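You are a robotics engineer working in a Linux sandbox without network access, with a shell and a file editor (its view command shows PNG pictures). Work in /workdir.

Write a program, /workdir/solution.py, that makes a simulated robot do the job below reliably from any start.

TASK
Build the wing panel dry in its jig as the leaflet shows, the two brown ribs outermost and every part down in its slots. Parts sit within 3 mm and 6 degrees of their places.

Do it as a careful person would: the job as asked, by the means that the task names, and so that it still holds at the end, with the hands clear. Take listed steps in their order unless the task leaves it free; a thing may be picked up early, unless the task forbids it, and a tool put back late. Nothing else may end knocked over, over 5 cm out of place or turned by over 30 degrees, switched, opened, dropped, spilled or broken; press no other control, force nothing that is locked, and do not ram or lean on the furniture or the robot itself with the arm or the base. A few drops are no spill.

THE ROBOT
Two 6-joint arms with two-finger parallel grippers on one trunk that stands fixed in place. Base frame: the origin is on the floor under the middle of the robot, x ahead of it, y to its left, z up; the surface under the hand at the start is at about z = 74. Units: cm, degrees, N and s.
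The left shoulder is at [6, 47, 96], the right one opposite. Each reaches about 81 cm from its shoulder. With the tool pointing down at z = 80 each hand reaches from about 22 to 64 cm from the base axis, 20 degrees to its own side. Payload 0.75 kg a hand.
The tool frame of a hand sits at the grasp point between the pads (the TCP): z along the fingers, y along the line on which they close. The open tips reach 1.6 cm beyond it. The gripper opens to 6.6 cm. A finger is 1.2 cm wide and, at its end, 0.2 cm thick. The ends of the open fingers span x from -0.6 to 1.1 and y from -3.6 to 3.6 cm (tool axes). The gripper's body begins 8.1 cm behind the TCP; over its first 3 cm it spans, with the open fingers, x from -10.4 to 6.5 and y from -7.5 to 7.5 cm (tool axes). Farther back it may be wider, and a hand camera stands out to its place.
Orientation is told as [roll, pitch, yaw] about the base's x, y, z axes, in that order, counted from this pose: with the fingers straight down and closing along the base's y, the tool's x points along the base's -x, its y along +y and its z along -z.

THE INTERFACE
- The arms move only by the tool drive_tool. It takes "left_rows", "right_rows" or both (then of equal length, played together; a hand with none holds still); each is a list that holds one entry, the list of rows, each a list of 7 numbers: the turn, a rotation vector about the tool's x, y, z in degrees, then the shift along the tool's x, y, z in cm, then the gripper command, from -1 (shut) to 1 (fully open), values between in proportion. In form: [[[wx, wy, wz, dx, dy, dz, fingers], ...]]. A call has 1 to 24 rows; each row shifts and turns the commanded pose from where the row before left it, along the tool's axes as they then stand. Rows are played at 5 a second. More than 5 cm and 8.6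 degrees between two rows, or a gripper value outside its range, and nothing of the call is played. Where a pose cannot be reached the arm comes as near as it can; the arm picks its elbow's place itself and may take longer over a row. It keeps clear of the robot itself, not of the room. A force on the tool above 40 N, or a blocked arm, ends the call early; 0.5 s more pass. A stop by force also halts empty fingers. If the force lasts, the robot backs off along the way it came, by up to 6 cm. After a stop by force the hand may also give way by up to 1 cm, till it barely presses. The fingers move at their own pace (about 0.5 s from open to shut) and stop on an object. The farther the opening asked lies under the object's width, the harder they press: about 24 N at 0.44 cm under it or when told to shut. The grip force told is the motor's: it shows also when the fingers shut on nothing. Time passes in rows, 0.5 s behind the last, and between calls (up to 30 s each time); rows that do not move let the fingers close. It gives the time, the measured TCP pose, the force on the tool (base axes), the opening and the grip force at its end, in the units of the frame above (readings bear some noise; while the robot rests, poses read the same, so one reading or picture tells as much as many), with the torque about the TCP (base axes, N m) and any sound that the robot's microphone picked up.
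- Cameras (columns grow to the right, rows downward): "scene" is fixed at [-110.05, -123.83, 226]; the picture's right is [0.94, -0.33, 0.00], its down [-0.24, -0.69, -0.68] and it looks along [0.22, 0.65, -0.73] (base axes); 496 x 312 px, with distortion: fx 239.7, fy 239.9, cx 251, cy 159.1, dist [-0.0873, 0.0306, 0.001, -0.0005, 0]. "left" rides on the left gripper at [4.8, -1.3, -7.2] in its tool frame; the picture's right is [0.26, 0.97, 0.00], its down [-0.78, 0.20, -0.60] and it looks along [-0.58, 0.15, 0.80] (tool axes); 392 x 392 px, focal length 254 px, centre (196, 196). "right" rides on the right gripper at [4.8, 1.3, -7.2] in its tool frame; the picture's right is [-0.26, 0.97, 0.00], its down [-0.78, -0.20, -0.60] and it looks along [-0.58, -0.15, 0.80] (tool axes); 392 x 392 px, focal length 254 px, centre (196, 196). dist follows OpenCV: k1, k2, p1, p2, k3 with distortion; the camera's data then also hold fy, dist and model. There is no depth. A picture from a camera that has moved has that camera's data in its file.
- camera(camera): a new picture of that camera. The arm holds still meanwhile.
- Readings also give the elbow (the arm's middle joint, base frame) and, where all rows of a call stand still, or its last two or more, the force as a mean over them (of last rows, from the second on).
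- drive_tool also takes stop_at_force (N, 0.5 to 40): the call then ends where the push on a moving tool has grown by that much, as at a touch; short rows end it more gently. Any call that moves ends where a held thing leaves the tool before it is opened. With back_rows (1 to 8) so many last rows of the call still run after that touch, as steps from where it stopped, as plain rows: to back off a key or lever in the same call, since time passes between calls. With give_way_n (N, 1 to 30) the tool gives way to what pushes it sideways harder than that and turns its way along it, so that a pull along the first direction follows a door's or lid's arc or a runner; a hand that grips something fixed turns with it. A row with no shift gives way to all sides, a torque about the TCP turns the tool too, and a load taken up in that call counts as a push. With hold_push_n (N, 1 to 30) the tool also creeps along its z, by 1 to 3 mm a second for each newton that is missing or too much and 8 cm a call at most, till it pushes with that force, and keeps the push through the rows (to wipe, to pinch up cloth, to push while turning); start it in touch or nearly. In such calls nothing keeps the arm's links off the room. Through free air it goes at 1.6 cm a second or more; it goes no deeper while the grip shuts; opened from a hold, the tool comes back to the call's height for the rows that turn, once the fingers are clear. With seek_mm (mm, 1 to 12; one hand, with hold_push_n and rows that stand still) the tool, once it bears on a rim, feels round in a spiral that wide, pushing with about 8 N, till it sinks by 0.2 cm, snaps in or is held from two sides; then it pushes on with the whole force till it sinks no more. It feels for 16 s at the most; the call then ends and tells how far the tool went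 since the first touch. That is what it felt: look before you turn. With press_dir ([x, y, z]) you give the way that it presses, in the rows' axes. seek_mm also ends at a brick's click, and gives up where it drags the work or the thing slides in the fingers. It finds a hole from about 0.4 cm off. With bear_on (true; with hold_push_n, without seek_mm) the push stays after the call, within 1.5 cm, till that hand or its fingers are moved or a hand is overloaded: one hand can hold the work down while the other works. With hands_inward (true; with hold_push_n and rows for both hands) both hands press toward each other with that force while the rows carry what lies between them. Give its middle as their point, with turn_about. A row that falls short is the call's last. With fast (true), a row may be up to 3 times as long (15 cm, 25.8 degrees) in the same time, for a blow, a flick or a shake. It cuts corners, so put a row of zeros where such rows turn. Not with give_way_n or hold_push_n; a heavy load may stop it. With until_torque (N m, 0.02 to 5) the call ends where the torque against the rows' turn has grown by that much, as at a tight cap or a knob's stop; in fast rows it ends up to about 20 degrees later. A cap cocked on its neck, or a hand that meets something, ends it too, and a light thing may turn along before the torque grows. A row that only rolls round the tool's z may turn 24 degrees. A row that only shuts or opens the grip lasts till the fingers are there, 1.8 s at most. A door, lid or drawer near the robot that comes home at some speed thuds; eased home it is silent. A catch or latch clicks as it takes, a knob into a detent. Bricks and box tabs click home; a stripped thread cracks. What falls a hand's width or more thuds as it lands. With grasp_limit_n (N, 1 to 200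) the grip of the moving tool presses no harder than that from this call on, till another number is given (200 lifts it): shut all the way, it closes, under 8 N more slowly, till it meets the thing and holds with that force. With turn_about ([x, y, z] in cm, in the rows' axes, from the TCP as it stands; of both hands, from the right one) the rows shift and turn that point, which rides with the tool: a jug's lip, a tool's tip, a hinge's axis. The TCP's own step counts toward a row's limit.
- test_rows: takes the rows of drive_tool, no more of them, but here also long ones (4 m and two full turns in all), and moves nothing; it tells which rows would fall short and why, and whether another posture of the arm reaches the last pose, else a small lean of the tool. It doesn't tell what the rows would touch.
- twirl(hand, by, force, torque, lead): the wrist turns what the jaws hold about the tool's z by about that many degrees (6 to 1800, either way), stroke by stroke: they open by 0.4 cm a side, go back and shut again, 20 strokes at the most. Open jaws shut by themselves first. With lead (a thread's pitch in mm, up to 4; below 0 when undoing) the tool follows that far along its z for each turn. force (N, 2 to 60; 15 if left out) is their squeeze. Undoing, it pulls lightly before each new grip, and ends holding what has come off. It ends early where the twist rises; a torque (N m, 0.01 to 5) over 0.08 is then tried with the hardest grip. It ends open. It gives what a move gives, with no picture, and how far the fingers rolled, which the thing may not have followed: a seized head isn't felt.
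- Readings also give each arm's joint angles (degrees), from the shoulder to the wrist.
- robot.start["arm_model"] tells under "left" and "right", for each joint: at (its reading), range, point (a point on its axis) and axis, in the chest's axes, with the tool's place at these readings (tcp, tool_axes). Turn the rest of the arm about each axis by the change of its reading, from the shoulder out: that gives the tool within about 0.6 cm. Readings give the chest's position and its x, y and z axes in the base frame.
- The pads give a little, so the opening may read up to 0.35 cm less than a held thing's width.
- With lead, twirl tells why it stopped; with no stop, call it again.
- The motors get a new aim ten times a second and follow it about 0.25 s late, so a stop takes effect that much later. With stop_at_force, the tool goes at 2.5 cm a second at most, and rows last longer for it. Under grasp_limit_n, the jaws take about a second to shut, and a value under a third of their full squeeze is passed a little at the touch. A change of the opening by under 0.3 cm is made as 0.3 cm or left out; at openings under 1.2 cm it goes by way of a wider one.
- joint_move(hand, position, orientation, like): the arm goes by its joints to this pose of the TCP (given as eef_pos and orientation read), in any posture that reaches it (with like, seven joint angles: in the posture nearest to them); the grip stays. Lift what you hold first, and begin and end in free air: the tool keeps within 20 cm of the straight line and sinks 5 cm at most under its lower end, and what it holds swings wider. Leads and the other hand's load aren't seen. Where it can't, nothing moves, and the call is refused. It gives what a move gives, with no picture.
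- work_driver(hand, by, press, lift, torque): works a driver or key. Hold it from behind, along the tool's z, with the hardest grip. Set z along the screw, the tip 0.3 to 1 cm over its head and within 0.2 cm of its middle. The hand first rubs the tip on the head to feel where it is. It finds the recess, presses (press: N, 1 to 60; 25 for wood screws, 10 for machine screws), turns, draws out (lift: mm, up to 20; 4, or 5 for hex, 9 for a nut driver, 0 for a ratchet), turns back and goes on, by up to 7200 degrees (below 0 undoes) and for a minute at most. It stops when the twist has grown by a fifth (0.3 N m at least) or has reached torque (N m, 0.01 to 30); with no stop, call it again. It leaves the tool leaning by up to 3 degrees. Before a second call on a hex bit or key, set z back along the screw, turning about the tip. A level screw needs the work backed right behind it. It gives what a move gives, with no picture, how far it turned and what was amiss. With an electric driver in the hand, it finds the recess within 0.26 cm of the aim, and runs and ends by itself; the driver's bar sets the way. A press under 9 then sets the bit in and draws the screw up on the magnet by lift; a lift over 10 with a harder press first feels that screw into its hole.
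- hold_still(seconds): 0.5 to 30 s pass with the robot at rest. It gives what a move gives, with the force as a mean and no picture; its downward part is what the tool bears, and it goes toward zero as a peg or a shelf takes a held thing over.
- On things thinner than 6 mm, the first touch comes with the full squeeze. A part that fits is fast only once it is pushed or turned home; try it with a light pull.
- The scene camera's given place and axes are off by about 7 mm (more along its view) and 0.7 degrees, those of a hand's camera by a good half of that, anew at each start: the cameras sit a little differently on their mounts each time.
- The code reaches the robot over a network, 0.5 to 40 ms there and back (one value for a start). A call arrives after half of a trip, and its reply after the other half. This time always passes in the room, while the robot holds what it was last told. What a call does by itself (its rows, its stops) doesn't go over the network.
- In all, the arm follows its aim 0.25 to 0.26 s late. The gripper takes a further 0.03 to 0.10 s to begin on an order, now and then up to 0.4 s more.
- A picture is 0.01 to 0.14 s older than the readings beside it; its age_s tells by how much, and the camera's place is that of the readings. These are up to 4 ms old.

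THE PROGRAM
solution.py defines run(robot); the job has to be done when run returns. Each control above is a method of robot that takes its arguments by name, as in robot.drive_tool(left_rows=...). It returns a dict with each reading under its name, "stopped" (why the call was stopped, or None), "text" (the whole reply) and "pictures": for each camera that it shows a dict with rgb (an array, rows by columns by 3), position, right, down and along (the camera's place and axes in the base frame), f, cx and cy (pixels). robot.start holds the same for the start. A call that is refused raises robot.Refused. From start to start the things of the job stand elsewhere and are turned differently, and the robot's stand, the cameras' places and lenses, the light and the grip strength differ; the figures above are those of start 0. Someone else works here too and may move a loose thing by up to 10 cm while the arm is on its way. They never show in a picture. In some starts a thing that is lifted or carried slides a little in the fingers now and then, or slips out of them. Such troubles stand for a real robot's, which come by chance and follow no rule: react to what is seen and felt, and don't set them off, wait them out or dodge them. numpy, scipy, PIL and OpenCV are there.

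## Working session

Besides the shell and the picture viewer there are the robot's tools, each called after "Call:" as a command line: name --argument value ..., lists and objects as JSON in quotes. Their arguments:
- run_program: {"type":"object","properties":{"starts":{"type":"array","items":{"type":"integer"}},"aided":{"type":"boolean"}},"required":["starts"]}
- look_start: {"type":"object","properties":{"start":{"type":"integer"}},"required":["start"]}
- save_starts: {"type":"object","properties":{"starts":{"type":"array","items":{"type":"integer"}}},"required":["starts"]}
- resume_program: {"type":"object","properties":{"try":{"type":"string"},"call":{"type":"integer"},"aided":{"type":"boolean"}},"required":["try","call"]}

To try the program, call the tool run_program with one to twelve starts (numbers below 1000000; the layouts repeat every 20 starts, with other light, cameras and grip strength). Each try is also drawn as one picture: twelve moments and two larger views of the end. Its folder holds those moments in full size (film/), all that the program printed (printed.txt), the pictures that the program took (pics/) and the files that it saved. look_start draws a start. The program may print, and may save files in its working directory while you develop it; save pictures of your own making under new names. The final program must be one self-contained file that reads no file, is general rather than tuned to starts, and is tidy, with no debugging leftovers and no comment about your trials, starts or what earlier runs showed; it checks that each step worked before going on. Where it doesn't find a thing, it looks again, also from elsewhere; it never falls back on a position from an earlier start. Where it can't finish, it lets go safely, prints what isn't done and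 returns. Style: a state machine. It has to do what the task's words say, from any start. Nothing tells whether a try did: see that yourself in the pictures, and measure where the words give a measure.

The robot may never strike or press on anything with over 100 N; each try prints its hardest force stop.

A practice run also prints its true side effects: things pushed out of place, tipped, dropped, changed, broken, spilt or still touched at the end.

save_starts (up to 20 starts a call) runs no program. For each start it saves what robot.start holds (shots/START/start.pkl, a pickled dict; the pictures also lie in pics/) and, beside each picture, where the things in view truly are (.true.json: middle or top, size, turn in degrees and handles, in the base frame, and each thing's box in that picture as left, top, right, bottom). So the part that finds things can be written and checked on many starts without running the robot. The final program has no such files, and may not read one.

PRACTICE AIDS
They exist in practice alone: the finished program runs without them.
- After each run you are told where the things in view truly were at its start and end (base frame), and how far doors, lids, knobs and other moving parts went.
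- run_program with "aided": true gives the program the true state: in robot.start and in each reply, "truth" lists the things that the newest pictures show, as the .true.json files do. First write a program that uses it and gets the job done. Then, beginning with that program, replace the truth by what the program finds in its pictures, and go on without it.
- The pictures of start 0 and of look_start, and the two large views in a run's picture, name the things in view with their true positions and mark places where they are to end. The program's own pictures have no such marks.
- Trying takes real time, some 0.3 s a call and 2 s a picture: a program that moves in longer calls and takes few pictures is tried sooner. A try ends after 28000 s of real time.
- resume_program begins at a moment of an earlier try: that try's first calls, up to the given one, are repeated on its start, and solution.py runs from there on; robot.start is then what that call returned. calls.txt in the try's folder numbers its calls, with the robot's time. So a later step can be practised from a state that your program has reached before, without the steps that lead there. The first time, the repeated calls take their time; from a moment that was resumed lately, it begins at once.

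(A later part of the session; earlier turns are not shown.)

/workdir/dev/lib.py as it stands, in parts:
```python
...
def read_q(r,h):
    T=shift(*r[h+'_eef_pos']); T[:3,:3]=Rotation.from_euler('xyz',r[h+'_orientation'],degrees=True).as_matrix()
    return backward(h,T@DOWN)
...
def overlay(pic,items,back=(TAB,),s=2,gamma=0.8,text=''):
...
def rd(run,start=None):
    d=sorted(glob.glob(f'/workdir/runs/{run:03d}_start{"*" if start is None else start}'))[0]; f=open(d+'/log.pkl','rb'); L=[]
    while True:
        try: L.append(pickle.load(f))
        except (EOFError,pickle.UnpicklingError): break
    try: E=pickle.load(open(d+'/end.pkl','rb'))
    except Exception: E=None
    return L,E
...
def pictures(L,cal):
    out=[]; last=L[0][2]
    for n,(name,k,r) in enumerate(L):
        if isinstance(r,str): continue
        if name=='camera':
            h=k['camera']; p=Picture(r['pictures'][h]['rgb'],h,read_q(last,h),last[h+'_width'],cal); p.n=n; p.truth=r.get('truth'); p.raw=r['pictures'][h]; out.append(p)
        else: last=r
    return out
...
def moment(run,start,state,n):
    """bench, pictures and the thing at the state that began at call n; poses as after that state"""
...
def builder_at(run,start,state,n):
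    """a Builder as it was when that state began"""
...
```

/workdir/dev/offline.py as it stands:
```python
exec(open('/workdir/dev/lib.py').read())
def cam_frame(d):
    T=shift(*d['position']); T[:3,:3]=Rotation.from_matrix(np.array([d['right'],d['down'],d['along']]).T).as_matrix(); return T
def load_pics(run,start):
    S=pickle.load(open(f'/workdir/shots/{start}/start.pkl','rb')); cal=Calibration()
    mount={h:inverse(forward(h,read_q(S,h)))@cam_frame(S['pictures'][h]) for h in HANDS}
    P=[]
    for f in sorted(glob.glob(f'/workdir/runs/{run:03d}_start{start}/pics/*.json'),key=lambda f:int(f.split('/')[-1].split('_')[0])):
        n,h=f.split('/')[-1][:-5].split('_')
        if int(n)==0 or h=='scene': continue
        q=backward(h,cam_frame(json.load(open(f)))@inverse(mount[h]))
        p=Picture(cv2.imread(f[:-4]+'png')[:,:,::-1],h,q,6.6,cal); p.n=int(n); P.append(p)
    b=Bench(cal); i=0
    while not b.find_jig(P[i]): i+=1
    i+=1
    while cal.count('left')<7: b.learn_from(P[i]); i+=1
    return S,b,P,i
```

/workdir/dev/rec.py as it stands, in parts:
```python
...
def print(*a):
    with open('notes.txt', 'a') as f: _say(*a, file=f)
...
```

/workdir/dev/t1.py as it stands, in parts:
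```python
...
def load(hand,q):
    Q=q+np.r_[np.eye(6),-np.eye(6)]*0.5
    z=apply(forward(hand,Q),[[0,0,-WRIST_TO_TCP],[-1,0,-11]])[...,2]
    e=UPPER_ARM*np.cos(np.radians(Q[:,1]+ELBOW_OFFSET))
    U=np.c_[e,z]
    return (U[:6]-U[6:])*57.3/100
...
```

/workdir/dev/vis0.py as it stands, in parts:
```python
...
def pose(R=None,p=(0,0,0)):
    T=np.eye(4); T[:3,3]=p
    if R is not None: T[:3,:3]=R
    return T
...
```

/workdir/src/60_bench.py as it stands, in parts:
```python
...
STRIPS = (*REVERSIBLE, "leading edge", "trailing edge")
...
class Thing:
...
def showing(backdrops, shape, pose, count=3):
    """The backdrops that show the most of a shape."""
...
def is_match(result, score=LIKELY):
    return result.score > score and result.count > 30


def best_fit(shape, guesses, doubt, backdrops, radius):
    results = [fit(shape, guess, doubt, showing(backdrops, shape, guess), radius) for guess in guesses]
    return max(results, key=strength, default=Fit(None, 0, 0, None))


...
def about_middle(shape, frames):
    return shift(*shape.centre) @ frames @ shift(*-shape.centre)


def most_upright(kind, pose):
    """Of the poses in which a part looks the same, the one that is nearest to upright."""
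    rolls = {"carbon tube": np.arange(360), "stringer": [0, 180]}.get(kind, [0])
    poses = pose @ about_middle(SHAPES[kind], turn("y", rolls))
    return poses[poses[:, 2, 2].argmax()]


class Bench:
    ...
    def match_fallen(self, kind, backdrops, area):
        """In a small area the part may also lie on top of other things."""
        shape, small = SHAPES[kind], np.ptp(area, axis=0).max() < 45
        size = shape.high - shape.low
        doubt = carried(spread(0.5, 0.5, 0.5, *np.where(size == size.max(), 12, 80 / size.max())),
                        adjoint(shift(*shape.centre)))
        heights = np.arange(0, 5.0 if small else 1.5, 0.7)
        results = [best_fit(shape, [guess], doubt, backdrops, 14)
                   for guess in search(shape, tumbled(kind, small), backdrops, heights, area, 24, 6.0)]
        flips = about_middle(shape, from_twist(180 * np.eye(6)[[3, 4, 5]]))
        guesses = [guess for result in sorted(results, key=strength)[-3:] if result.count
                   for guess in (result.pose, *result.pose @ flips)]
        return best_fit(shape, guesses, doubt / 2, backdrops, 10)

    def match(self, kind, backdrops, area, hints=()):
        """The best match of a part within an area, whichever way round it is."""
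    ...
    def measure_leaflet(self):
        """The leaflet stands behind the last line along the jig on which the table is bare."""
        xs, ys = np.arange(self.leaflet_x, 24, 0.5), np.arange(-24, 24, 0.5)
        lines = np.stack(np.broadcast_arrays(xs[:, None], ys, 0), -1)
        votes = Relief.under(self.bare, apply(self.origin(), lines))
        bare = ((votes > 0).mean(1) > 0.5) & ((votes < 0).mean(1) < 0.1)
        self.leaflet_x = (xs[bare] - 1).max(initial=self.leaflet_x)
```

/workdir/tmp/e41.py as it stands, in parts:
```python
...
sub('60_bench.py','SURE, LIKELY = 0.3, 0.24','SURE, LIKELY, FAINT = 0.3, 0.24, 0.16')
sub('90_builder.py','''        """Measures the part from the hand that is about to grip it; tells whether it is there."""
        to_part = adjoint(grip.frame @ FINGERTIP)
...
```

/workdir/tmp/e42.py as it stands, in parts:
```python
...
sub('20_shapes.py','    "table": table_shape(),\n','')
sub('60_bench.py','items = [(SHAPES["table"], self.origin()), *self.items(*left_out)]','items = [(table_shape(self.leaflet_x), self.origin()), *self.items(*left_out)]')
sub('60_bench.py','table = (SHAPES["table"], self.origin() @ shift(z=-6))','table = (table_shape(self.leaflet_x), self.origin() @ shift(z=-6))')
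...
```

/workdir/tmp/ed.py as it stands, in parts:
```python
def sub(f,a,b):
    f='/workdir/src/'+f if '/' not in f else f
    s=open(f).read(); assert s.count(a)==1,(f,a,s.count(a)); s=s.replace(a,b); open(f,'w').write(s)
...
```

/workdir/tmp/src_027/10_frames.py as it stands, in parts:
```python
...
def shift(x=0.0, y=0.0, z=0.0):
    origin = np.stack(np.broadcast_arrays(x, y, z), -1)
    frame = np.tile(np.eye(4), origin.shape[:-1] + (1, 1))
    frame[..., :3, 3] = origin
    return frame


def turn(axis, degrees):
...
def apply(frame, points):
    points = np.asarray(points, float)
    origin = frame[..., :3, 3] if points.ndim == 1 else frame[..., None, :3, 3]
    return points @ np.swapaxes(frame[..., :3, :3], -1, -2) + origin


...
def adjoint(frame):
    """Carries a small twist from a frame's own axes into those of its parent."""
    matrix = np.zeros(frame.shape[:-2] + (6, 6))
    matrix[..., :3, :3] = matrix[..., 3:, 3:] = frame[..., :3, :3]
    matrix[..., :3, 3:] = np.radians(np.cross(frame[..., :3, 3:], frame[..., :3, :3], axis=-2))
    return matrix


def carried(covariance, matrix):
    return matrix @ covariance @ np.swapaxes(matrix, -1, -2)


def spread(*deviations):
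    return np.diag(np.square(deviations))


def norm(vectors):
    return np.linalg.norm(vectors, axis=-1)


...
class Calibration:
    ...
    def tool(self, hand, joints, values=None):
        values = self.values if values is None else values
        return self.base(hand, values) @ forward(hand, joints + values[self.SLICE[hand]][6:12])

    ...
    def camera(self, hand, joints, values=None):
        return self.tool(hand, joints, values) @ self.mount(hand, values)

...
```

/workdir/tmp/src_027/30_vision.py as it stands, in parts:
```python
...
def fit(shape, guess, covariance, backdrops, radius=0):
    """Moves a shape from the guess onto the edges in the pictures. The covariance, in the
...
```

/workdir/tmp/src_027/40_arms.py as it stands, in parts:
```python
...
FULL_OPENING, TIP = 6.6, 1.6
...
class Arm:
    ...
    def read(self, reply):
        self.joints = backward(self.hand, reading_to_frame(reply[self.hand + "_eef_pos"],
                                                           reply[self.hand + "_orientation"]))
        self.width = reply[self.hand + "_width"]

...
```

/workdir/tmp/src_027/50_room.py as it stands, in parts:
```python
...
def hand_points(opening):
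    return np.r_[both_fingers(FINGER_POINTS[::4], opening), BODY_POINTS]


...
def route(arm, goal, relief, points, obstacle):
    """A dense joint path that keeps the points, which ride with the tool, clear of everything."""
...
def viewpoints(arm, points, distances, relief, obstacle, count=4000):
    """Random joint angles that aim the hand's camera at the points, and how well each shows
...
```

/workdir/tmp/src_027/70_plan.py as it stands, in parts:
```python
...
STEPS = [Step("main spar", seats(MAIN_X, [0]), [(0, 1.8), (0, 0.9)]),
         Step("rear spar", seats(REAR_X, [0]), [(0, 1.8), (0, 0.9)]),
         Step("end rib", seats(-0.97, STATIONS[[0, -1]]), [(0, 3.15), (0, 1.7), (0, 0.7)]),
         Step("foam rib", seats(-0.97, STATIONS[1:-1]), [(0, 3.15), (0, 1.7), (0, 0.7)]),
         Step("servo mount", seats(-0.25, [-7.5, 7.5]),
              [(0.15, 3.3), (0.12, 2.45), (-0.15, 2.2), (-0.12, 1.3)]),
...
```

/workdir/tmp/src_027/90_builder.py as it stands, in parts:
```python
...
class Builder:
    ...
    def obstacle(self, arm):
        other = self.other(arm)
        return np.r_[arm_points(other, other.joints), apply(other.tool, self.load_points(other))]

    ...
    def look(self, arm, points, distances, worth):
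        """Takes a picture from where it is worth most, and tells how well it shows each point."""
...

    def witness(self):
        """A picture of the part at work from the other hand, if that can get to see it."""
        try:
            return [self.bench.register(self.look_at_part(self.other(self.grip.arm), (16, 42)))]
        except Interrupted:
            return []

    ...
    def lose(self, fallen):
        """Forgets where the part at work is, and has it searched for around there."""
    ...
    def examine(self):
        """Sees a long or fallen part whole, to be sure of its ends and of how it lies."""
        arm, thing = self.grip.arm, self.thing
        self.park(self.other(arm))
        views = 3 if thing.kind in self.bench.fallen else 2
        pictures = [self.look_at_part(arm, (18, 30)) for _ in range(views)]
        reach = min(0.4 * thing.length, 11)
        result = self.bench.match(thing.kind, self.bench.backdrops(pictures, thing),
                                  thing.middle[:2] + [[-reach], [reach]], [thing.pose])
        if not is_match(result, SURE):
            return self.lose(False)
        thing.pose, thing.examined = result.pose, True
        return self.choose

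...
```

```bash
cd /workdir/tmp; cat > e43.py <<'EOF'
from ed import *
sub('60_bench.py','''def most_upright(kind, pose):''','''def best_roll(shape, match, backdrops):
    """Tries the match of a strip rolled about its length, and with its ends swapped."""
    doubt = carried(spread(0.4, 0.3, 0.4, 1, 8, 1), adjoint(shift(*shape.centre)))
    turns = (turn("z", [[0], [180]]) @ turn("y", np.arange(0, 360, 30))).reshape(-1, 4, 4)
    results = [fit(shape, guess, doubt, backdrops, 6) for guess in match.pose @ about_middle(shape, turns)]
    return max(results, key=lambda result: result.score * (result.count > 0.6 * match.count))


def most_upright(kind, pose):''')
sub('60_bench.py','''        return best_fit(shape, guesses, doubt / 2, backdrops, 10)
''','''        result = best_fit(shape, guesses, doubt / 2, backdrops, 10)
        if kind in STRIPS and is_match(result):
            return best_roll(shape, result, showing(backdrops, shape, result.pose, 5))
        return result
''')
sub('90_builder.py','''    def witness(self):''','''    def look_at_end(self, arm, end):
        """A close picture of one end of the strip at work, from beyond that end if possible."""
        corners, outward = self.thing.shape.vertices, end * self.thing.pose[:3, 1]
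        points = apply(self.thing.pose, corners[end * corners[:, 1] > corners[:, 1].max() - 0.1])

        def worth(joints, shown):
            toward = self.calibration.camera(arm.hand, joints)[:, :3, 3] - points.mean(0)
            return (shown > 0).mean(1) * (1 + toward @ outward / norm(toward)) ** 2 / norm(toward)

        return self.look(arm, points, (12, 24), worth)[0]

    def witness(self):''')
sub('90_builder.py','''        reach = min(0.4 * thing.length, 11)
''','''        if thing.kind in self.bench.fallen and thing.kind in STRIPS:
            for end in (-1, 1):
                with suppress(Interrupted):
                    pictures.append(self.look_at_end(arm, end))
        reach = min(0.4 * thing.length, 11)
''')
EOF
python3 e43.py; head -30 ../src/10_frames.py; cat ../src/40_arms.py
```

```text
"""Builds the wing panel dry in its jig, with two arms and their hand cameras.

The fixed jig serves to calibrate both arms. Every thing is found by matching
its shape against the pictures, and a state machine then carries the parts
into the jig in the leaflet's order. Units: cm, degrees and N.
"""
from collections import namedtuple
from itertools import product

import cv2
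import numpy as np
from scipy.spatial import cKDTree
from scipy.spatial.transform import Rotation

cv2.setNumThreads(1)
RANDOM = np.random.default_rng(1)
TABLE_Z = 74.0
HANDS = ("right", "left")
SIDE = {"left": 1, "right": -1}


# ---------------------------------------------------------------- frames
# A frame is a 4 x 4 matrix, or a stack of them. A twist is a shift in cm
# followed by a rotation vector in degrees.

def shift(x=0.0, y=0.0, z=0.0):
    origin = np.stack(np.broadcast_arrays(x, y, z), -1)
    frame = np.tile(np.eye(4), origin.shape[:-1] + (1, 1))
    frame[..., :3, 3] = origin
    return frame
# ---------------------------------------------------------------- arms

FULL_OPENING, TIP = 6.6, 1.6
ROWS_PER_CALL, ROW_LIMITS = 24, (4.8, 8.4)


class Interrupted(Exception):
    """A move did not run to its end."""


def frame_to_reading(tool):
    angles = Rotation.from_matrix((tool @ DOWN)[:3, :3]).as_euler("xyz", degrees=True)
    return tool[:3, 3].round(1).tolist(), angles.round(1).tolist()


def reading_to_frame(position, orientation):
    tool = shift(*position)
    tool[:3, :3] = Rotation.from_euler("xyz", orientation, degrees=True).as_matrix()
    return tool @ DOWN


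def weight_torques(hand, joints):
    """What the arm's own weight asks of each joint, in units of its full stretch."""
    nearby = joints + 0.5 * np.r_[np.eye(6), -np.eye(6)]
    heights = apply(forward(hand, nearby), [[0, 0, -WRIST_TO_TCP], [-1, 0, -11]])[..., 2]
    energy = heights @ [1, 1.2] + 0.8 * UPPER_ARM * np.cos(np.radians(nearby[:, 1] + ELBOW_OFFSET))
    return np.degrees(energy[:6] - energy[6:]) / 100


class Arm:
    """Moves one arm by its joints, and leads each joint by what its load and friction take."""

    SOFTNESS = np.array([0, 0.94, 0.92, 4.8, 2.0, 5.0])
    FRICTION = np.array([0.3, 0.12, 0.2, 0.15, 0.12, 0.3])
    LOAD_FRICTION = np.array([0, 0.48, 0.28, 0, 0, 0])
    STILL = np.array([0.03, 0.06, 0.06, 0.08, 0.08, 0.1])

    def __init__(self, robot, hand, calibration):
        self.robot, self.hand, self.calibration = robot, hand, calibration
        self.trim = np.zeros((2, 6))
        self.opening = FULL_OPENING
        self.read(robot.start)
        self.command, self.in_step = forward(hand, self.joints), False

    @property
    def tool(self):
        return self.calibration.tool(self.hand, self.joints)

    def solve(self, tools):
        return self.calibration.joints(self.hand, tools)

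    def read(self, reply):
        self.joints = backward(self.hand, reading_to_frame(reply[self.hand + "_eef_pos"],
                                                           reply[self.hand + "_orientation"]))
        self.width = reply[self.hand + "_width"]

    def picture(self):
        rgb = self.robot.camera(camera=self.hand)["pictures"][self.hand]["rgb"]
        return Picture(rgb, self.hand, self.joints, self.width, self.calibration)

    def call(self, control, **arguments):
        """Runs a move. Where it ends early, the robot's commanded pose is no longer known."""
        try:
            reply = control(**arguments)
        except self.robot.Refused as refusal:
            raise Interrupted(str(refusal)) from refusal
        self.read(reply)
        if reply["stopped"] or "out of reach" in reply["text"]:
            self.command, self.in_step = forward(self.hand, self.joints), False
            raise Interrupted(reply["stopped"] or "a pose was out of reach")

    def jump(self, joints):
        """Lets the robot find its own way through free air, which also fixes its commanded pose."""
        position, orientation = frame_to_reading(forward(self.hand, joints))
        self.call(self.robot.joint_move, hand=self.hand, position=position, orientation=orientation,
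                  like=np.insert(joints, 2, 0).tolist())
        self.command, self.in_step = reading_to_frame(position, orientation), True

    def send(self, commands):
        """Plays joint commands, one a row unless that is too long. Rows are rounded as the robot
        takes them."""
        grip = float(np.clip(2 * self.opening / FULL_OPENING - 1, -1, 1))
        rows, reached = [], [self.command]
        for tool in forward(self.hand, commands):
            lengths = norm(twist_between(reached[-1], tool).reshape(2, 3))
            for left in range(int(max(lengths / ROW_LIMITS)) + 1, 0, -1):
                step = (twist_between(reached[-1], tool) / left).round(2)
                reached.append(reached[-1] @ from_twist(step))
                rows.append([*np.roll(step, 3).tolist(), grip])
        for first in range(0, len(rows), ROWS_PER_CALL):
            played = rows[first:first + ROWS_PER_CALL]
            self.call(self.robot.drive_tool, **{self.hand + "_rows": [played]})
            self.command = reached[first + len(played)]

    def lead(self, joints):
        """How far each command must lie from its joint to turn it backward, and forward."""
        load = weight_torques(self.hand, joints)
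        friction = self.FRICTION + self.LOAD_FRICTION * np.abs(load)
        return self.SOFTNESS * load + [-friction, friction] + self.trim

    def glide(self, goals, touching=False):
        """Goes through these joint angles, one a row. Free moves teach it the friction."""
        commands, at, way = [], self.joints, np.zeros(6)
        for goal in goals:
            moving = np.abs(goal - at) > self.STILL
            way, at = np.where(moving, np.sign(goal - at), way), np.where(moving, goal, at)
            back, forth = self.lead(goal)
            commands.append(np.where(way, goal, at) + (back + forth + way * (forth - back)) / 2)
        self.send(commands)
        if touching:
            return
        if norm(self.miss(self.calibration.tool(self.hand, goals[-1]), [0, 0, 0])) > 3:
            self.send([self.slack()])
            raise Interrupted("the arm is blocked on its way")
        lesson = 0.25 * np.clip(goals[-1] - self.joints, -0.4, 0.4)
        self.trim = np.clip(0.97 * self.trim + lesson * [way < 0, way > 0], -0.6, 0.6)

    def follow(self, path, pace=2.6, touching=False):
        """Follows a dense joint path at up to pace cm a row, starting and ending gently."""
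        frames = forward(self.hand, path)
        steps = twist_between(frames[:-1], frames[1:])
        effort = np.max([norm(steps[:, :3]), norm(steps[:, 3:]) / 2.3,
                         np.abs(np.diff(path, axis=0)).max(1) / 3], 0)
        length = np.r_[0, np.cumsum(effort + 1e-6)]
        rows = int(length[-1] / pace) + 2
        speed = np.minimum(np.minimum(np.arange(rows), np.arange(rows)[::-1]) * 0.35 + 0.3, 1)
        marks = np.cumsum(speed) * length[-1] / speed.sum()
        if speed.sum() * pace < length[-1]:
            speed = np.insert(speed, rows // 2, [1, 1])
            marks = np.cumsum(speed) * length[-1] / speed.sum()
        self.glide(np.stack([np.interp(marks, length, angles) for angles in path.T], 1), touching)

    def line(self, *tools, pace=1.2, touching=False):
        """Moves the tool in straight lines through these frames."""
        frames, shares = [self.tool[None]], np.linspace(0, 1, 13)[1:, None]
        for tool in tools:
            start = frames[-1][-1]
            frames.append(start @ from_twist(shares * twist_between(start, tool)))
        path = self.solve(np.concatenate(frames))
        if (joint_room(path) < -9).any():
            raise Interrupted("a straight move leaves the arm's reach")
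        self.follow(path, pace, touching)

    def miss(self, tool, points):
        """How far points that ride with the tool lie from where they would be at that frame."""
        return apply(self.tool, points) - apply(tool, points)

    def settle(self, tool, points, tolerance, tries=5):
        """Corrects the tool until the points lie within the tolerance of their places, seen from
        above. The shoulder, which sticks the most, stays as it is if the height allows."""
        for _ in range(tries):
            if norm(self.miss(tool, points) * [1, 1, 0.25]).max() <= tolerance:
                break
            goals = self.solve(shift(z=np.linspace(-0.15, 0.25, 17)) @ tool)
            self.glide([goals[np.abs(goals[:, 1] - self.joints[1]).argmin()]])

    def slack(self):
        """The command at which no joint pushes either way."""
        return self.joints + self.lead(self.joints).mean(0)

    def grip(self, opening):
        slack = self.slack()
        self.send([slack])
        self.opening = opening
        self.send([slack] * 2)
```

```bash
cd /workdir/tmp; cat > e44.py <<'EOF'
from ed import *
sub('90_builder.py','''            for end in (-1, 1):
                with suppress(Interrupted):
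                    pictures.append(self.look_at_end(arm, end))
''','''            pictures += [self.look_at_end(arm, end) for end in (-1, 1)]
''')
sub('90_builder.py','(12, 24), worth','(12, 32), worth')
sub('60_bench.py','''    results = [fit(shape, guess, doubt, backdrops, 6) for guess in match.pose @ about_middle(shape, turns)]
''','''    results = [fit(shape, match.pose @ turned, doubt, backdrops, 6)
               for turned in about_middle(shape, turns)]
''')
EOF
python3 e44.py
cat > t11.py <<'EOF'
exec(open('/workdir/dev/offline.py').read())
S,b,P=pickle.load(open('/workdir/tmp/d149.pkl','rb'))
c=b.calibration
pickle.dump(dict(values=c.values,sightings=c.sightings,expected=c.expected,covariance=c.covariance,bare=b.bare,things=[(t.kind,t.pose,t.seat) for t in b.things]),open('/workdir/tmp/s149.pkl','wb'))
print([(t.kind) for t in b.things])
EOF
python3 t11.py
cat > x149.py <<'EOF'


def meddle(b, rec):
    E = _pickle.load(open('/workdir/tmp/s149.pkl', 'rb')); cal = b.calibration
    cal.values, cal.sightings, cal.expected, cal.covariance = E['values'], E['sightings'], E['expected'], E['covariance']
    b.bench.bare = E['bare']
    same = lambda seat: None if seat is None else [x for st in STEPS for x in st.seats if np.allclose(x, seat)][0]
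    for kind, pose, seat in E['things']:
        t = Thing(kind, pose); t.examined = seat is not None; t.seat = same(seat); b.bench.things.append(t)
    plain = b.start
    def start():
        plain()
        b.thing = Thing('leading edge', shift(55, -16, 80)); b.plan = True
        return b.lose(True)
    b.start = start
EOF
cd ..; ./mk dev tmp/x149.py
```

```text
['spar holder', 'rib holder', 'trailing edge', 'strip holder', 'main spar', 'rear spar', 'end rib', 'end rib', 'foam rib', 'foam rib', 'foam rib', 'foam rib', 'foam rib', 'servo mount', 'servo mount', 'carbon tube', 'stringer']
2583 solution.py
```

Call:
resume_program --try "029_start149" --call 641 --aided false

```text
start 149: the program ran to its end; ended at 1539 s after 136 calls; force stops 0; side effects: none; picture: runs/031_start149/film.png
truly, at the start (base frame, cm): main spar middle [32.3, -2.0, 76.0], turned -91.0 degrees; rear spar middle [30.4, 5.7, 75.5], turned -91.0 degrees; end rib middle [62.0, 36.8, 76.1], turned -90.0 degrees; foam core rib middle [62.0, 43.8, 76.1], turned -90.0 degrees; foam core rib middle [62.0, 40.3, 76.1], turned -90.0 degrees; foam core rib middle [62.0, 33.3, 76.1], turned -90.0 degrees; foam core rib middle [62.0, 29.8, 76.1], turned -90.0 degrees; foam core rib middle [62.1, 22.8, 76.1], turned -90.0 degrees; end rib middle [62.1, 26.3, 76.1], turned -90.0 degrees; servo mount middle [40.8, 39.1, 75.5], turned -78.0 degrees; servo mount middle [41.5, 20.7, 75.5], turned -51.0 degrees; carbon tube middle [49.6, -29.5, 75.9], turned -20.0 degrees; spruce stringer middle [48.2, -33.2, 75.8], turned -20.0 degrees; leading edge strip middle [46.6, -37.6, 76.5], turned -20.0 degrees; trailing edge strip middle [44.4, -43.5, 76.0], turned -20.0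 degrees; spar holder middle [30.3, -1.9, 74.8], turned -91.0 degrees
truly, at the end (base frame, cm): main spar middle [47.2, -3.5, 77.6], turned -90.0 degrees; rear spar middle [54.7, -3.5, 77.1], turned -90.0 degrees; foam core rib middle [50.2, -8.5, 77.7], turned -90.0 degrees; foam core rib middle [50.2, -13.5, 77.7], turned -90.0 degrees; foam core rib middle [50.2, -3.5, 77.7], turned -90.0 degrees; end rib middle [50.1, -18.5, 77.7], turned -90.0 degrees; servo mount middle [50.9, -11.1, 77.7], turned -90.0 degrees; carbon tube middle [45.1, -3.5, 78.4], turned 90.0 degrees; spruce stringer middle [52.7, -3.4, 78.2], turned 90.0 degrees; leading edge strip middle [58.6, -16.2, 78.4], turned -34.0 degrees; trailing edge strip middle [44.4, -43.5, 76.0], turned -20.0 degrees; blue mailer left inner wall middle [41.7, -63.1, 74.1], turned to 0.0 degrees (shut 90.0, open 0.0); blue mailer left wall top middle [41.7, -66.5, 74.1], turned to 0.0 degrees (shut 90.0, open 0.0); blue mailer left front ear middle [33.0, -71.0, 74.1], turned to -0.0 degrees (shut 90.0, open 0.0); blue mailer left outer wall middle [41.7, -70.0, 74.1], turned to -0.0 degrees (shut 90.0, open 0.0); blue mailer left back ear middle [50.4, -71.0, 74.1], turned to 0.0 degrees (shut 90.0, open 0.0)
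truly, parts that move: blue mailer left inner wall turns from 90 (shut) to 0 (open) degrees: 0 at the start, 0 to 0 on the way, 0 at the end; blue mailer left wall top turns from 90 (shut) to 0 (open) degrees: 0 at the start, 0 to 0 on the way, 0 at the end; blue mailer left front ear turns from 90 (shut) to 0 (open) degrees: -0 at the start, -0 to -0 on the way, -0 at the end; blue mailer left outer wall turns from 90 (shut) to 0 (open) degrees: -0 at the start, -0 to -0 on the way, -0 at the end; blue mailer left back ear turns from 90 (shut) to 0 (open) degrees: 0 at the start, 0 to 0 on the way, 0 at the end
seated 13 troubles 13 there is no place to look from calls 136 clock 1539.4 cpu 105
```

```bash
cd /workdir; cat runs/031_start149/notes.txt | cut -c1-200 | head -120
```

```text
   TROUBLE 1 the leading edge is not where it was
[2] survey
   match_standing leading edge 0.36 368 [ 63.58 -18.67  76.96] [0.11 0.15 0.98]
   match_fallen leading edge 0.51 434 [ 59.58 -15.57  78.4 ] [ 0.52 -0.21  0.83]
   missing {}
   found leading edge [ 59.59 -15.55  78.37] up [ 0.52 -0.21  0.83] heading -124
[9] examine
   INTERRUPTED there is no place to look from
   TROUBLE 2 there is no place to look from
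[20] recover
[20] examine
   INTERRUPTED there is no place to look from
   TROUBLE 3 there is no place to look from
[30] recover
[30] examine
   INTERRUPTED there is no place to look from
   TROUBLE 4 there is no place to look from
[40] recover
[40] examine
   INTERRUPTED there is no place to look from
   TROUBLE 5 there is no place to look from
[49] recover
[49] examine
   INTERRUPTED there is no place to look from
   TROUBLE 6 there is no place to look from
[61] recover
[61] examine
   INTERRUPTED there is no place to look from
   TROUBLE 7 there is no place to look from
[71] recover
[71] examine
   INTERRUPTED there is no place to look from
   TROUBLE 8 there is no place to look from
[83] recover
[83] examine
   INTERRUPTED there is no place to look from
   TROUBLE 9 there is no place to look from
[93] recover
[93] examine
   INTERRUPTED there is no place to look from
   TROUBLE 10 there is no place to look from
[103] recover
[103] examine
   INTERRUPTED there is no place to look from
   TROUBLE 11 there is no place to look from
[113] recover
[113] examine
   INTERRUPTED there is no place to look from
   TROUBLE 12 there is no place to look from
[123] recover
[123] examine
   INTERRUPTED there is no place to look from
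   TROUBLE 13 there is no place to look from
[134] recover
[134] give_up
[134] finish
Not done, since there is no place to look from. Not in place: leading edge (1), trailing edge (1).
```

```bash
cd /workdir; cat dev/lib.py; sed -n 1,25p runs/031_start149/calls.txt | tr '\n' ';'; tail -n +642 runs/031_start149/calls.txt | head -24 | tr '\n' ';'
```

```text
import sys,glob,pickle,json,time
sys.path[:0]=['/workdir']
from tools import sheet,zoom,plot
for f in sorted(glob.glob('/workdir/src/*.py')): exec(compile(open(f).read(),f,'exec'))
np.set_printoptions(suppress=True,precision=2,linewidth=200)
NAMES={'main spar':'main spar','rear spar':'rear spar','end rib':'end rib','foam core rib':'foam rib','servo mount':'servo mount','carbon tube':'carbon tube','spruce stringer':'stringer','leading edge strip':'leading edge','trailing edge strip':'trailing edge','spar holder':'spar holder','rib holder':'rib holder','strip holder':'strip holder'}
def read_q(r,h):
    T=shift(*r[h+'_eef_pos']); T[:3,:3]=Rotation.from_euler('xyz',r[h+'_orientation'],degrees=True).as_matrix()
    return backward(h,T@DOWN)
TAB=(Shape().patch(0,0,-0.02,200,240,'table').finish(),shift(50,0,74))
def overlay(pic,items,back=(TAB,),s=2,gamma=0.8,text=''):
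    im=cv2.resize((255*(pic.rgb[:,:,::-1]/255)**gamma).astype(np.uint8),None,fx=s,fy=s,interpolation=cv2.INTER_CUBIC)
    for k,(sh,T) in enumerate(items):
        d=Drawing(pic,list(back)+[x for j,x in enumerate(items) if j!=k])
        P=d.visible_edges(sh,T)[0]
        for u in (project(P)+0.5)*s-0.5: cv2.circle(im,tuple(np.round(u*16).astype(int)),int(6*s),[(0,0,255),(0,255,0),(255,0,255),(0,255,255)][k%4],-1,cv2.LINE_AA,4)
    m=cv2.resize(pic.hidden().astype(np.uint8),None,fx=s,fy=s,interpolation=cv2.INTER_NEAREST)
    cv2.drawContours(im,cv2.findContours(m,cv2.RETR_LIST,cv2.CHAIN_APPROX_NONE)[0],-1,(255,120,0),1)
    cv2.putText(im,text,(5,15),0,0.5,(0,255,255),1)
    return im
def rd(run,start=None):
    d=sorted(glob.glob(f'/workdir/runs/{run:03d}_start{"*" if start is None else start}'))[0]; f=open(d+'/log.pkl','rb'); L=[]
    while True:
        try: L.append(pickle.load(f))
        except (EOFError,pickle.UnpicklingError): break
    try: E=pickle.load(open(d+'/end.pkl','rb'))
    except Exception: E=None
    return L,E
def restore(E):
    cal=Calibration(); cal.values=E['values']; cal.sightings=E['sightings']; cal.expected=E['expected']; cal.covariance=E['covariance']; return cal
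def pictures(L,cal):
    out=[]; last=L[0][2]
    for n,(name,k,r) in enumerate(L):
        if isinstance(r,str): continue
        if name=='camera':
            h=k['camera']; p=Picture(r['pictures'][h]['rgb'],h,read_q(last,h),last[h+'_width'],cal); p.n=n; p.truth=r.get('truth'); p.raw=r['pictures'][h]; out.append(p)
        else: last=r
    return out
def survey_run(k): return rd(9 if k==1 else 10 if k<=10 else 11,k)
def truths(L):
    out={}
    for name,k,r in L:
        if isinstance(r,dict):
            for t in r.get('truth') or []:
                if t['name'] in NAMES: out[(NAMES[t['name']],tuple(np.round(t['centre'][:2])))]=t
    return [(k[0],t) for k,t in out.items()]
def compare(things,T):
    rows=[]
    for th in things:
        c=apply(th.pose,th.shape.centre); cand=[t for k,t in T if k==th.kind]
        if not cand: rows.append((th.kind,c,None,None,None)); continue
        t=min(cand,key=lambda t:norm(np.array(t['centre'])-c)); dy=heading(th.pose)-t['yaw']-90-(90 if th.kind=='strip holder' else 0)*0
        rows.append((th.kind,c,np.array(t['centre']),dy,t))
    A=np.array([r[1][:2] for r in rows if r[2] is not None]); B=np.array([r[2][:2] for r in rows if r[2] is not None])
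    if not len(A): return []
    w=np.ones(len(A)); J=np.zeros((len(A),2,3)); J[:,0,0]=J[:,1,1]=1; J[:,0,2]=-A[:,1]/57.3; J[:,1,2]=(A[:,0]-50)/57.3
    for _ in range(10):
        x=np.linalg.solve(np.einsum('n,nij,nik->jk',w,J,J)+1e-3*np.eye(3),np.einsum('n,nij,ni->j',w,J,B-A)); w=1/(1+(norm(B-A-J@x)/0.15)**2)
    out=[]
    for kind,c,tc,dy,t in rows:
        if tc is None: out.append((kind,None,None)); continue
        e=c+[x[0]-c[1]*x[2]/57.3,x[1]+(c[0]-50)*x[2]/57.3,0]-tc
        per=90 if kind=='strip holder' else 180 if kind in('main spar','rear spar','carbon tube','stringer','spar holder','rib holder','strip holder') else 360
        out.append((kind,e,(dy+x[2]+per/2)%per-per/2))
    return out

def show(back,sh,T,s=3,rot=True):
    P,_,n,*c=back.visible_edges(sh,T); px=project(P)
    if not len(P): return np.zeros((10,10,3),np.uint8)
    lk,off,best=find_steps(back.picture.rgb,px,n,*c,3)
    w=(best*np.exp(-0.5*(off/0.8)**2)).max(1)
    im=cv2.resize((255*(back.picture.rgb[:,:,::-1]/255)**0.7).astype(np.uint8),None,fx=s,fy=s,interpolation=cv2.INTER_CUBIC)
    md=cv2.resize((255*(back.with_shape(sh,T).image()[:,:,::-1]/255)**0.7).astype(np.uint8),None,fx=s,fy=s,interpolation=cv2.INTER_NEAREST)
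    for u,v in zip((px+0.5)*s-0.5,w): cv2.circle(md,tuple(np.round(u).astype(int)),2,(0,int(255*min(1,2*v)),int(255*min(1,2-2*v))),-1)
    lo=(np.clip(px.min(0)-10,0,391)*s).astype(int); hi=(np.clip(px.max(0)+10,0,391)*s).astype(int); w=np.s_[lo[1]:hi[1],lo[0]:hi[0]]
    return np.vstack([im[w],md[w]]) if hi[0]-lo[0]>hi[1]-lo[1] or not rot else np.rot90(np.hstack([im[w],md[w]]),-1).copy()

def moment(run,start,state,n):
    """bench, pictures and the thing at the state that began at call n; poses as after that state"""
    L,E=rd(run,start); d=glob.glob(f'/workdir/runs/{run:03d}_start{start}')[0]; S=pickle.load(open(d+'/snaps.pkl','rb'))
    j=[i for i,s in enumerate(S) if s['n']==n and s['state']==state][0]; s=S[j]; nx=S[min(j+1,len(S)-1)]
    cal=restore(E); cal.values=s['values']; b=Bench(cal); b.things=[Thing(t[0],t[1]) for t in s['things']]
    P=[p for p in pictures(L,cal) if n<p.n<=(nx['n'] if nx is not s else 10**6)]
    for p in P:
        last=[r for nm,k,r in L[:p.n] if nm!='camera' and not isinstance(r,str)][-1]; o='left' if p.hand=='right' else 'right'
        p.intruders=hand_items(cal.tool(o,read_q(last,o)),last[o+'_width']); p.last=last
    th=b.things[s['index']] if s['index'] is not None else None
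    if th and s['grasp'] is not None and P: th.pose=cal.tool(s['hand'],read_q(P[0].last,s['hand']))@inverse(nx['grasp'] if nx['grasp'] is not None else s['grasp'])
    elif th and len(nx['things'])==len(s['things']): th.pose=nx['things'][s['index']][1]
    return b,P,th,s
def dots(back,sh,T,s=2,gamma=0.6,box=None):
    P,_,n,*c=back.visible_edges(sh,T); px=project(P)
    im=cv2.resize((255*(back.picture.rgb[:,:,::-1]/255)**gamma).astype(np.uint8),None,fx=s,fy=s,interpolation=cv2.INTER_CUBIC)
    if len(P):
        lk,off,best=find_steps(back.picture.rgb,px,n,*c,3); w=(best*np.exp(-0.5*(off/0.8)**2)).max(1)
        for u,v in zip((px+0.5)*s-0.5,w): cv2.circle(im,tuple(np.round(u*16).astype(int)),14,(0,int(255*min(1,2*v)),int(255*min(1,2-2*v))),-1,cv2.LINE_AA,4)
    return im if box is None else im[box[1]*s:box[3]*s,box[0]*s:box[2]*s]

def joint_log(L):
    """(n, hand, start measured, commands[], end measured, reply) for drive calls"""
    cmd={}; last=L[0][2]; out=[]
    for n,(name,k,r) in enumerate(L):
        if isinstance(r,str) or name in('camera','start'): continue
        if name=='joint_move': cmd[k['hand']]=reading_to_frame(k['position'],k['orientation'])
        if name=='drive_tool':
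            for h in HANDS:
                if h+'_rows' in k:
                    T=cmd[h]; Q=[backward(h,T)]
                    for row in k[h+'_rows'][0]: T=T@from_twist(np.round(row[3:6]+row[:3],2)); Q.append(backward(h,T))
                    cmd[h]=T if not r['stopped'] else forward(h,read_q(r,h)); out.append((n,h,read_q(last,h),np.array(Q),read_q(r,h),r))
        last=r
    return out

class FakeRobot:
    class Refused(Exception): pass
    def __init__(s,start): s.start=start
def builder_at(run,start,state,n):
    """a Builder as it was when that state began"""
    L,E=rd(run,start); d=glob.glob(f'/workdir/runs/{run:03d}_start{start}')[0]; S=pickle.load(open(d+'/snaps.pkl','rb'))
    s=[s for s in S if s['n']==n and s['state']==state][0]
    last=[r for nm,k,r in L[:n+1] if nm!='camera' and not isinstance(r,str)][-1]
    B=Builder(FakeRobot(last)); cal=B.calibration; cal.values=s['values']; cal.sightings=E['sightings']; cal.expected=E['expected']; cal.covariance=E['covariance']
    B.bench.bare=E['bare'].astype(np.float32)
    for kind,pose,seat,ex in s['things']:
        t=Thing(kind,pose); t.examined=ex
        if seat is not None: t.seat=[x for st in STEPS for x in st.seats if np.allclose(x,seat)][0]
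        B.bench.things.append(t)
    for h,a in B.arms.items(): a.trim,a.command,a.opening=s['arms'][h]; a.in_step=True
    B.step=next((st for st in STEPS if B.free_seats(st)),None); B.snap=s
    if s['index'] is not None: B.thing=B.bench.things[s['index']]
    B.bench.fallen=s.get('fallen',set()); B.areas=s.get('areas',[])
    if s['grasp'] is not None: B.held=True; B.grip=Grip(B.arms[s['hand']],s['grasp'],s.get('width'))
    return B
1 2.2 s joint_move;2 3.8 s joint_move;3 8.5 s drive_tool;4 8.5 s camera;5 17.6 s drive_tool;6 20.3 s drive_tool;7 20.3 s camera;8 25.2 s drive_tool;9 25.2 s camera;10 28.9 s drive_tool;11 28.9 s camera;12 34.0 s drive_tool;13 34.0 s camera;14 39.9 s drive_tool;15 43.2 s drive_tool;16 43.2 s camera;17 49.0 s drive_tool;18 49.9 s drive_tool;19 49.9 s camera;20 55.6 s drive_tool;21 59.6 s drive_tool;22 64.3 s drive_tool;23 64.3 s camera;24 70.5 s drive_tool;25 73.0 s drive_tool;642 1184.7 s joint_move;643 1185.4 s joint_move;644 1191.0 s drive_tool;645 1193.9 s drive_tool;646 1193.9 s camera;647 1196.0 s drive_tool;648 1196.0 s camera;649 1200.8 s drive_tool;650 1200.8 s camera;651 1235.7 s drive_tool;652 1241.1 s drive_tool;653 1244.3 s drive_tool;654 1244.3 s camera;655 1247.3 s drive_tool;656 1247.3 s camera;657 1249.5 s drive_tool;658 1249.5 s camera;659 1255.0 s drive_tool;660 1256.9 s drive_tool;661 1256.9 s camera;662 1264.5 s drive_tool;663 1267.3 s drive_tool;664 1267.3 s camera;665 1270.3 s drive_tool;
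```

```bash
cd /workdir; cat > tmp/t12.py <<'EOF'
exec(open('/workdir/dev/lib.py').read())
B=builder_at(31,149,'examine',20); B.bench.measure_leaflet(); print(B.bench.leaflet_x)
arm=B.arms['right']; th=B.thing; print(arm.tool[:3,3], arm.joints, th.middle)
relief,ob=B.relief(),B.obstacle(arm)
for end in (-1,1):
    corners, outward = th.shape.vertices, end * th.pose[:3, 1]
    points = apply(th.pose, corners[end * corners[:, 1] > corners[:, 1].max() - 0.1])
    joints,shown=viewpoints(arm,points,(12,32),relief,ob)
    toward = B.calibration.camera(arm.hand, joints)[:, :3, 3] - points.mean(0)
    v=(shown > 0).mean(1) * (1 + toward @ outward / norm(toward)) ** 2 / norm(toward)
    print(end,points.mean(0),len(joints))
    for k in np.argsort(-v)[:12]:
        print('  ',toward[k],joints[k],route(arm,joints[k],relief,hand_points(FULL_OPENING),ob) is not None)
L,E=rd(31,149); P=pictures(L,B.calibration)
b,Q,t,s=moment(31,149,'examine',9)
cv2.imwrite('/workdir/tmp/a.png',np.vstack([np.hstack([overlay(p,[(th.shape,th.pose)],s=2) for p in Q[k:k+2]]) for k in (0,2)]))
EOF
python3 tmp/t12.py
```

```text
19.5
[ 33.9  -56.03 102.17] [-19.18 -12.15 110.62   2.23  83.1  -18.56] [ 59.59 -15.55  78.37]
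-1 [47.12 -7.14 81.21] 405
   [-15.49 -11.18  11.77] [ 60.31  15.34 116.02 -65.33  40.72  30.31] True
   [-14.98 -11.91  12.42] [ 56.69  12.7  115.93 -49.85  34.12  11.28] True
   [-20.18 -13.49  11.01] [ 55.82   4.92 127.   -44.77  25.09  39.1 ] True
   [-16.22 -13.55  12.64] [ 47.75   2.86 127.33 -63.12  15.32  68.47] True
   [-19.17 -12.82  11.82] [ 49.03   4.99 124.17  -3.22  20.49   2.89] True
   [-12.31 -12.48  15.93] [ 44.14  13.13 102.77  -1.64  45.44 -16.39] True
   [-14.98 -12.68  17.9 ] [ 30.31   7.15 115.92  49.16  43.33   1.35] True
   [-10.3   -8.57  22.2 ] [ 33.99   6.98 107.26  26.01  41.44  66.85] True
   [-18.7  -14.35  15.49] [ 49.61   1.08 120.42 -11.27  33.34   3.19] True
   [-12.14 -13.92  12.84] [ 48.07  12.06 113.35 -14.87  31.76 -36.3 ] True
   [-15.52 -13.42  17.35] [ 54.2    8.58 109.13 -23.6   49.56 -18.16] True
   [-17.85 -15.21  14.4 ] [ 62.63  11.68 118.89 -53.79  54.87   5.03] True
1 [ 71.95 -23.86  74.85] 340
   [ -1.2  -16.22  12.91] [   0.03   57.97   50.11   57.37   61.07 -166.33] True
   [ -1.91 -20.45  14.33] [  -4.45   57.08   48.19   54.15   70.25 -166.04] True
   [ -5.74 -24.41   7.59] [  -9.12   62.73   48.02   59.28   75.49 -135.83] True
   [ -1.13 -20.37  16.96] [ -7.32  56.46  53.5   57.71  64.21 120.75] True
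   [ -1.65 -19.44  16.54] [   4.85   59.06   36.14   13.04   62.59 -110.38] True
   [ -3.02 -25.23  13.67] [  -5.51   60.21   38.38   35.97   76.23 -136.85] True
   [ -4.9  -13.36  12.47] [   9.21   50.16   62.75   31.07   37.22 -119.23] True
   [ -0.17 -20.69  18.8 ] [  -2.13   53.36   47.01   40.71   62.14 -167.84] True
   [ -4.08 -13.37  14.19] [  1.48  49.46  73.38  67.13  43.55 116.41] True
   [ -6.05 -18.76  11.76] [   0.04   51.09   60.89   44.49   60.51 -140.96] True
   [ -5.34 -18.32  14.23] [   6.81   48.9    61.01   12.03   45.99 -111.01] True
   [ -7.86 -21.55   9.78] [  -2.81   56.3    52.87   41.8    68.04 -108.97] True
```

View /workdir/tmp/a.png

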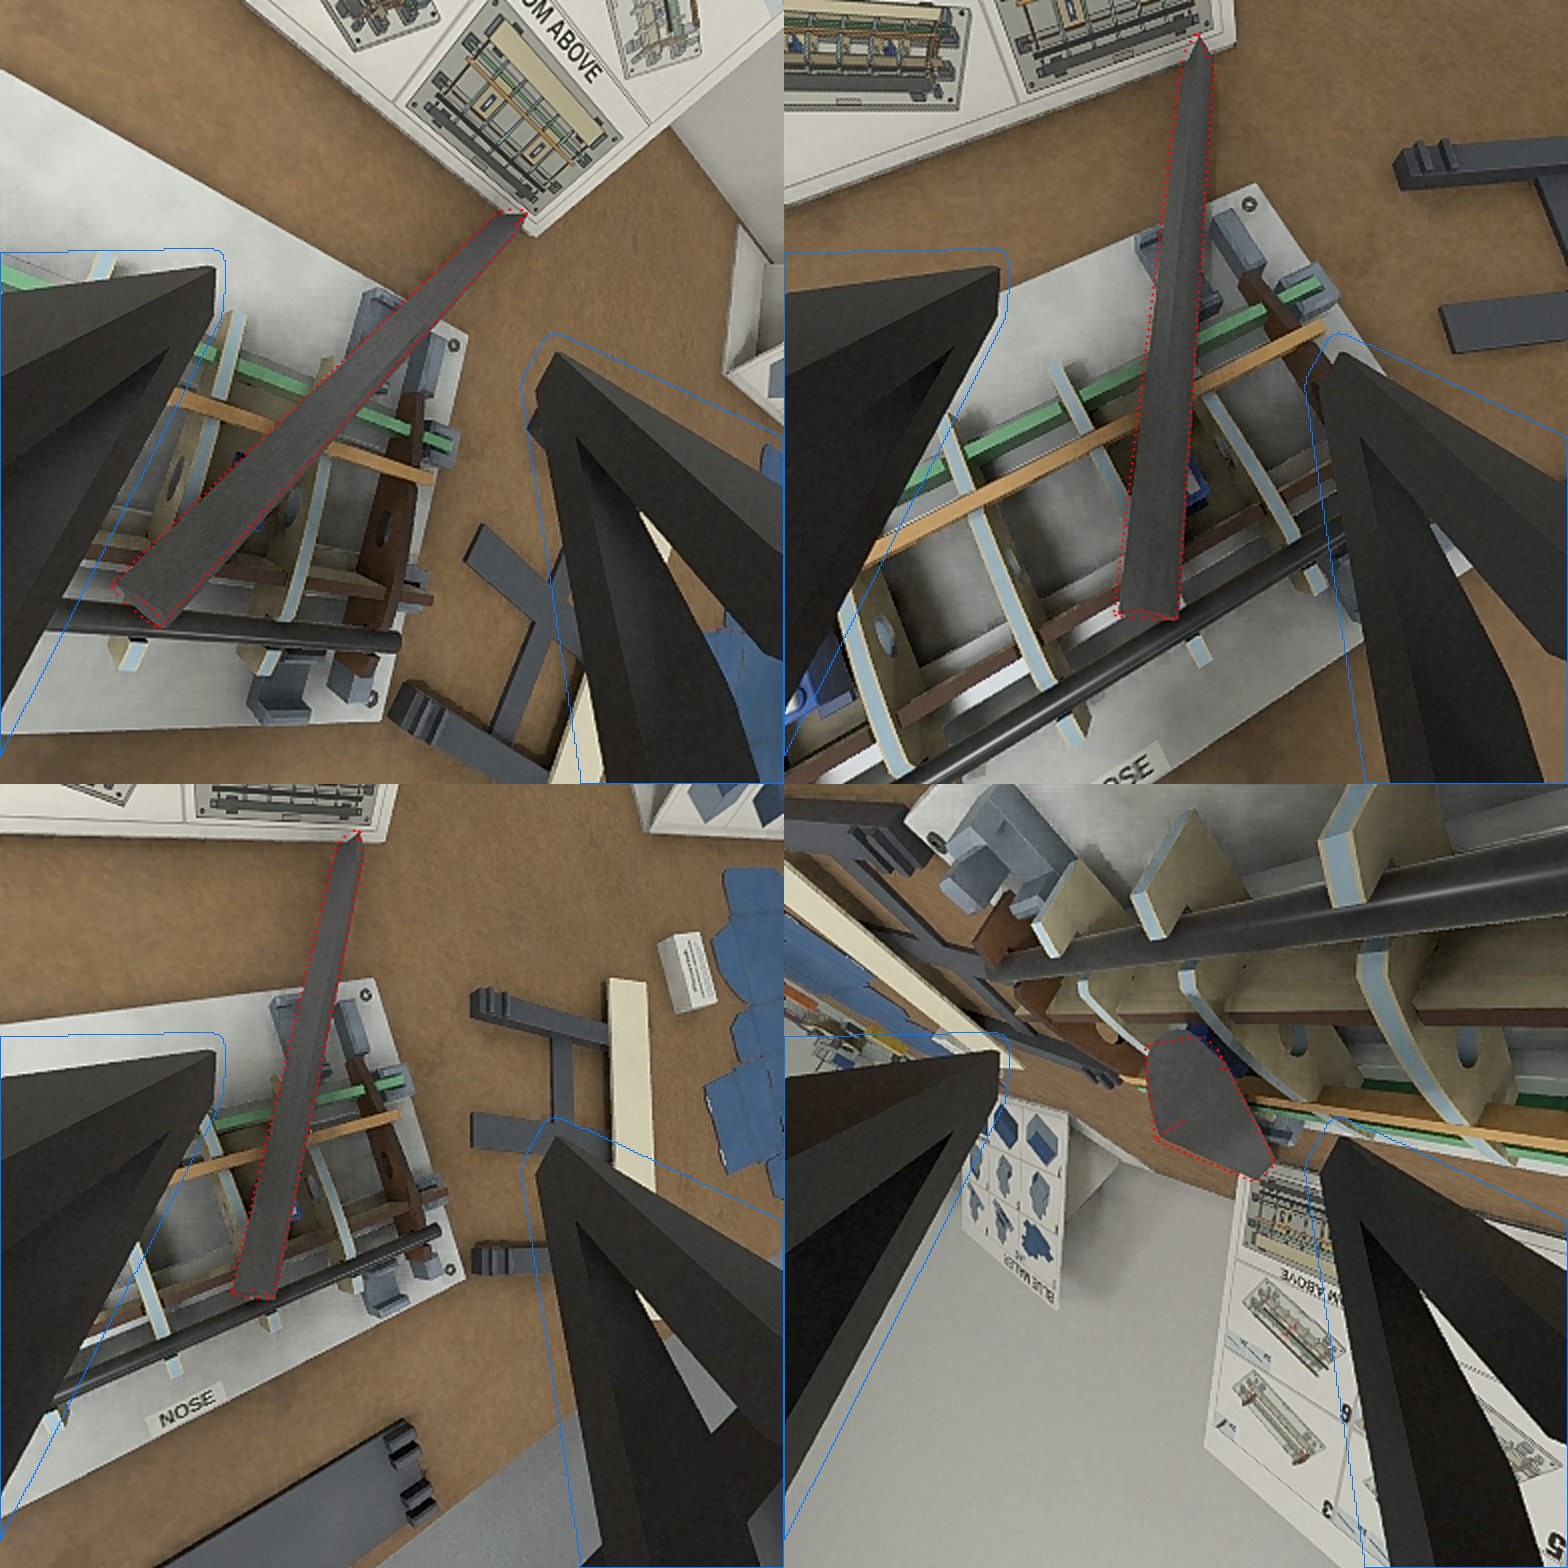

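```bash
cd /workdir; cat > tmp/t13.py <<'EOF'
exec(open('/workdir/dev/lib.py').read())
B=builder_at(31,149,'recover',20); B.bench.measure_leaflet(); print(B.bench.leaflet_x)
L,E=rd(31,149)
for n in range(8,32):
    nm,k,r=L[n]; print(n,nm,read_q(r,'right') if nm!='camera' else '', r['right_eef_pos'] if nm!='camera' else '')
EOF
python3 tmp/t13.py
```

```text
19.5
8 drive_tool [ 50.33  26.61  81.6  -37.34  80.47 -36.64] [44.27, -19.57, 94.85]
9 camera  
10 drive_tool [-19.   -11.81 110.27   2.17  83.   -18.68] [33.57, -55.7, 102.23]
11 drive_tool [-19.08 -11.94 110.4    2.23  83.12 -18.66] [33.46, -55.68, 102.23]
12 drive_tool [-19.1  -12.   110.49   2.23  83.1  -18.68] [33.42, -55.68, 102.22]
13 camera  
14 drive_tool [-19.12 -12.06 110.54   2.23  83.1  -18.6 ] [33.39, -55.68, 102.22]
15 camera  
16 drive_tool [-19.14 -12.1  110.58   2.23  83.1  -18.62] [33.37, -55.68, 102.22]
17 camera  
18 drive_tool [-19.18 -12.15 110.62   2.23  83.1  -18.56] [33.34, -55.69, 102.22]
19 drive_tool [-19.18 -12.15 110.62   2.23  83.1  -18.56] [33.34, -55.69, 102.22]
20 camera  
21 drive_tool [-19.22 -12.2  110.66   2.24  83.12 -18.5 ] [33.31, -55.7, 102.23]
22 drive_tool [-19.24 -12.21 110.67   2.23  83.12 -18.52] [33.3, -55.71, 102.23]
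23 camera  
24 drive_tool [-19.24 -12.21 110.65   2.23  83.14 -18.52] [33.3, -55.71, 102.24]
25 camera  
26 drive_tool [-19.25 -12.23 110.67   2.23  83.14 -18.53] [33.29, -55.71, 102.24]
27 camera  
28 drive_tool [-19.29 -12.22 110.64   2.24  83.16 -18.47] [33.29, -55.73, 102.25]
29 drive_tool [-19.29 -12.22 110.64   2.24  83.16 -18.47] [33.29, -55.73, 102.25]
30 camera  
31 drive_tool [-19.31 -12.31 110.69   2.27  83.1  -18.5 ] [33.28, -55.73, 102.27]
```

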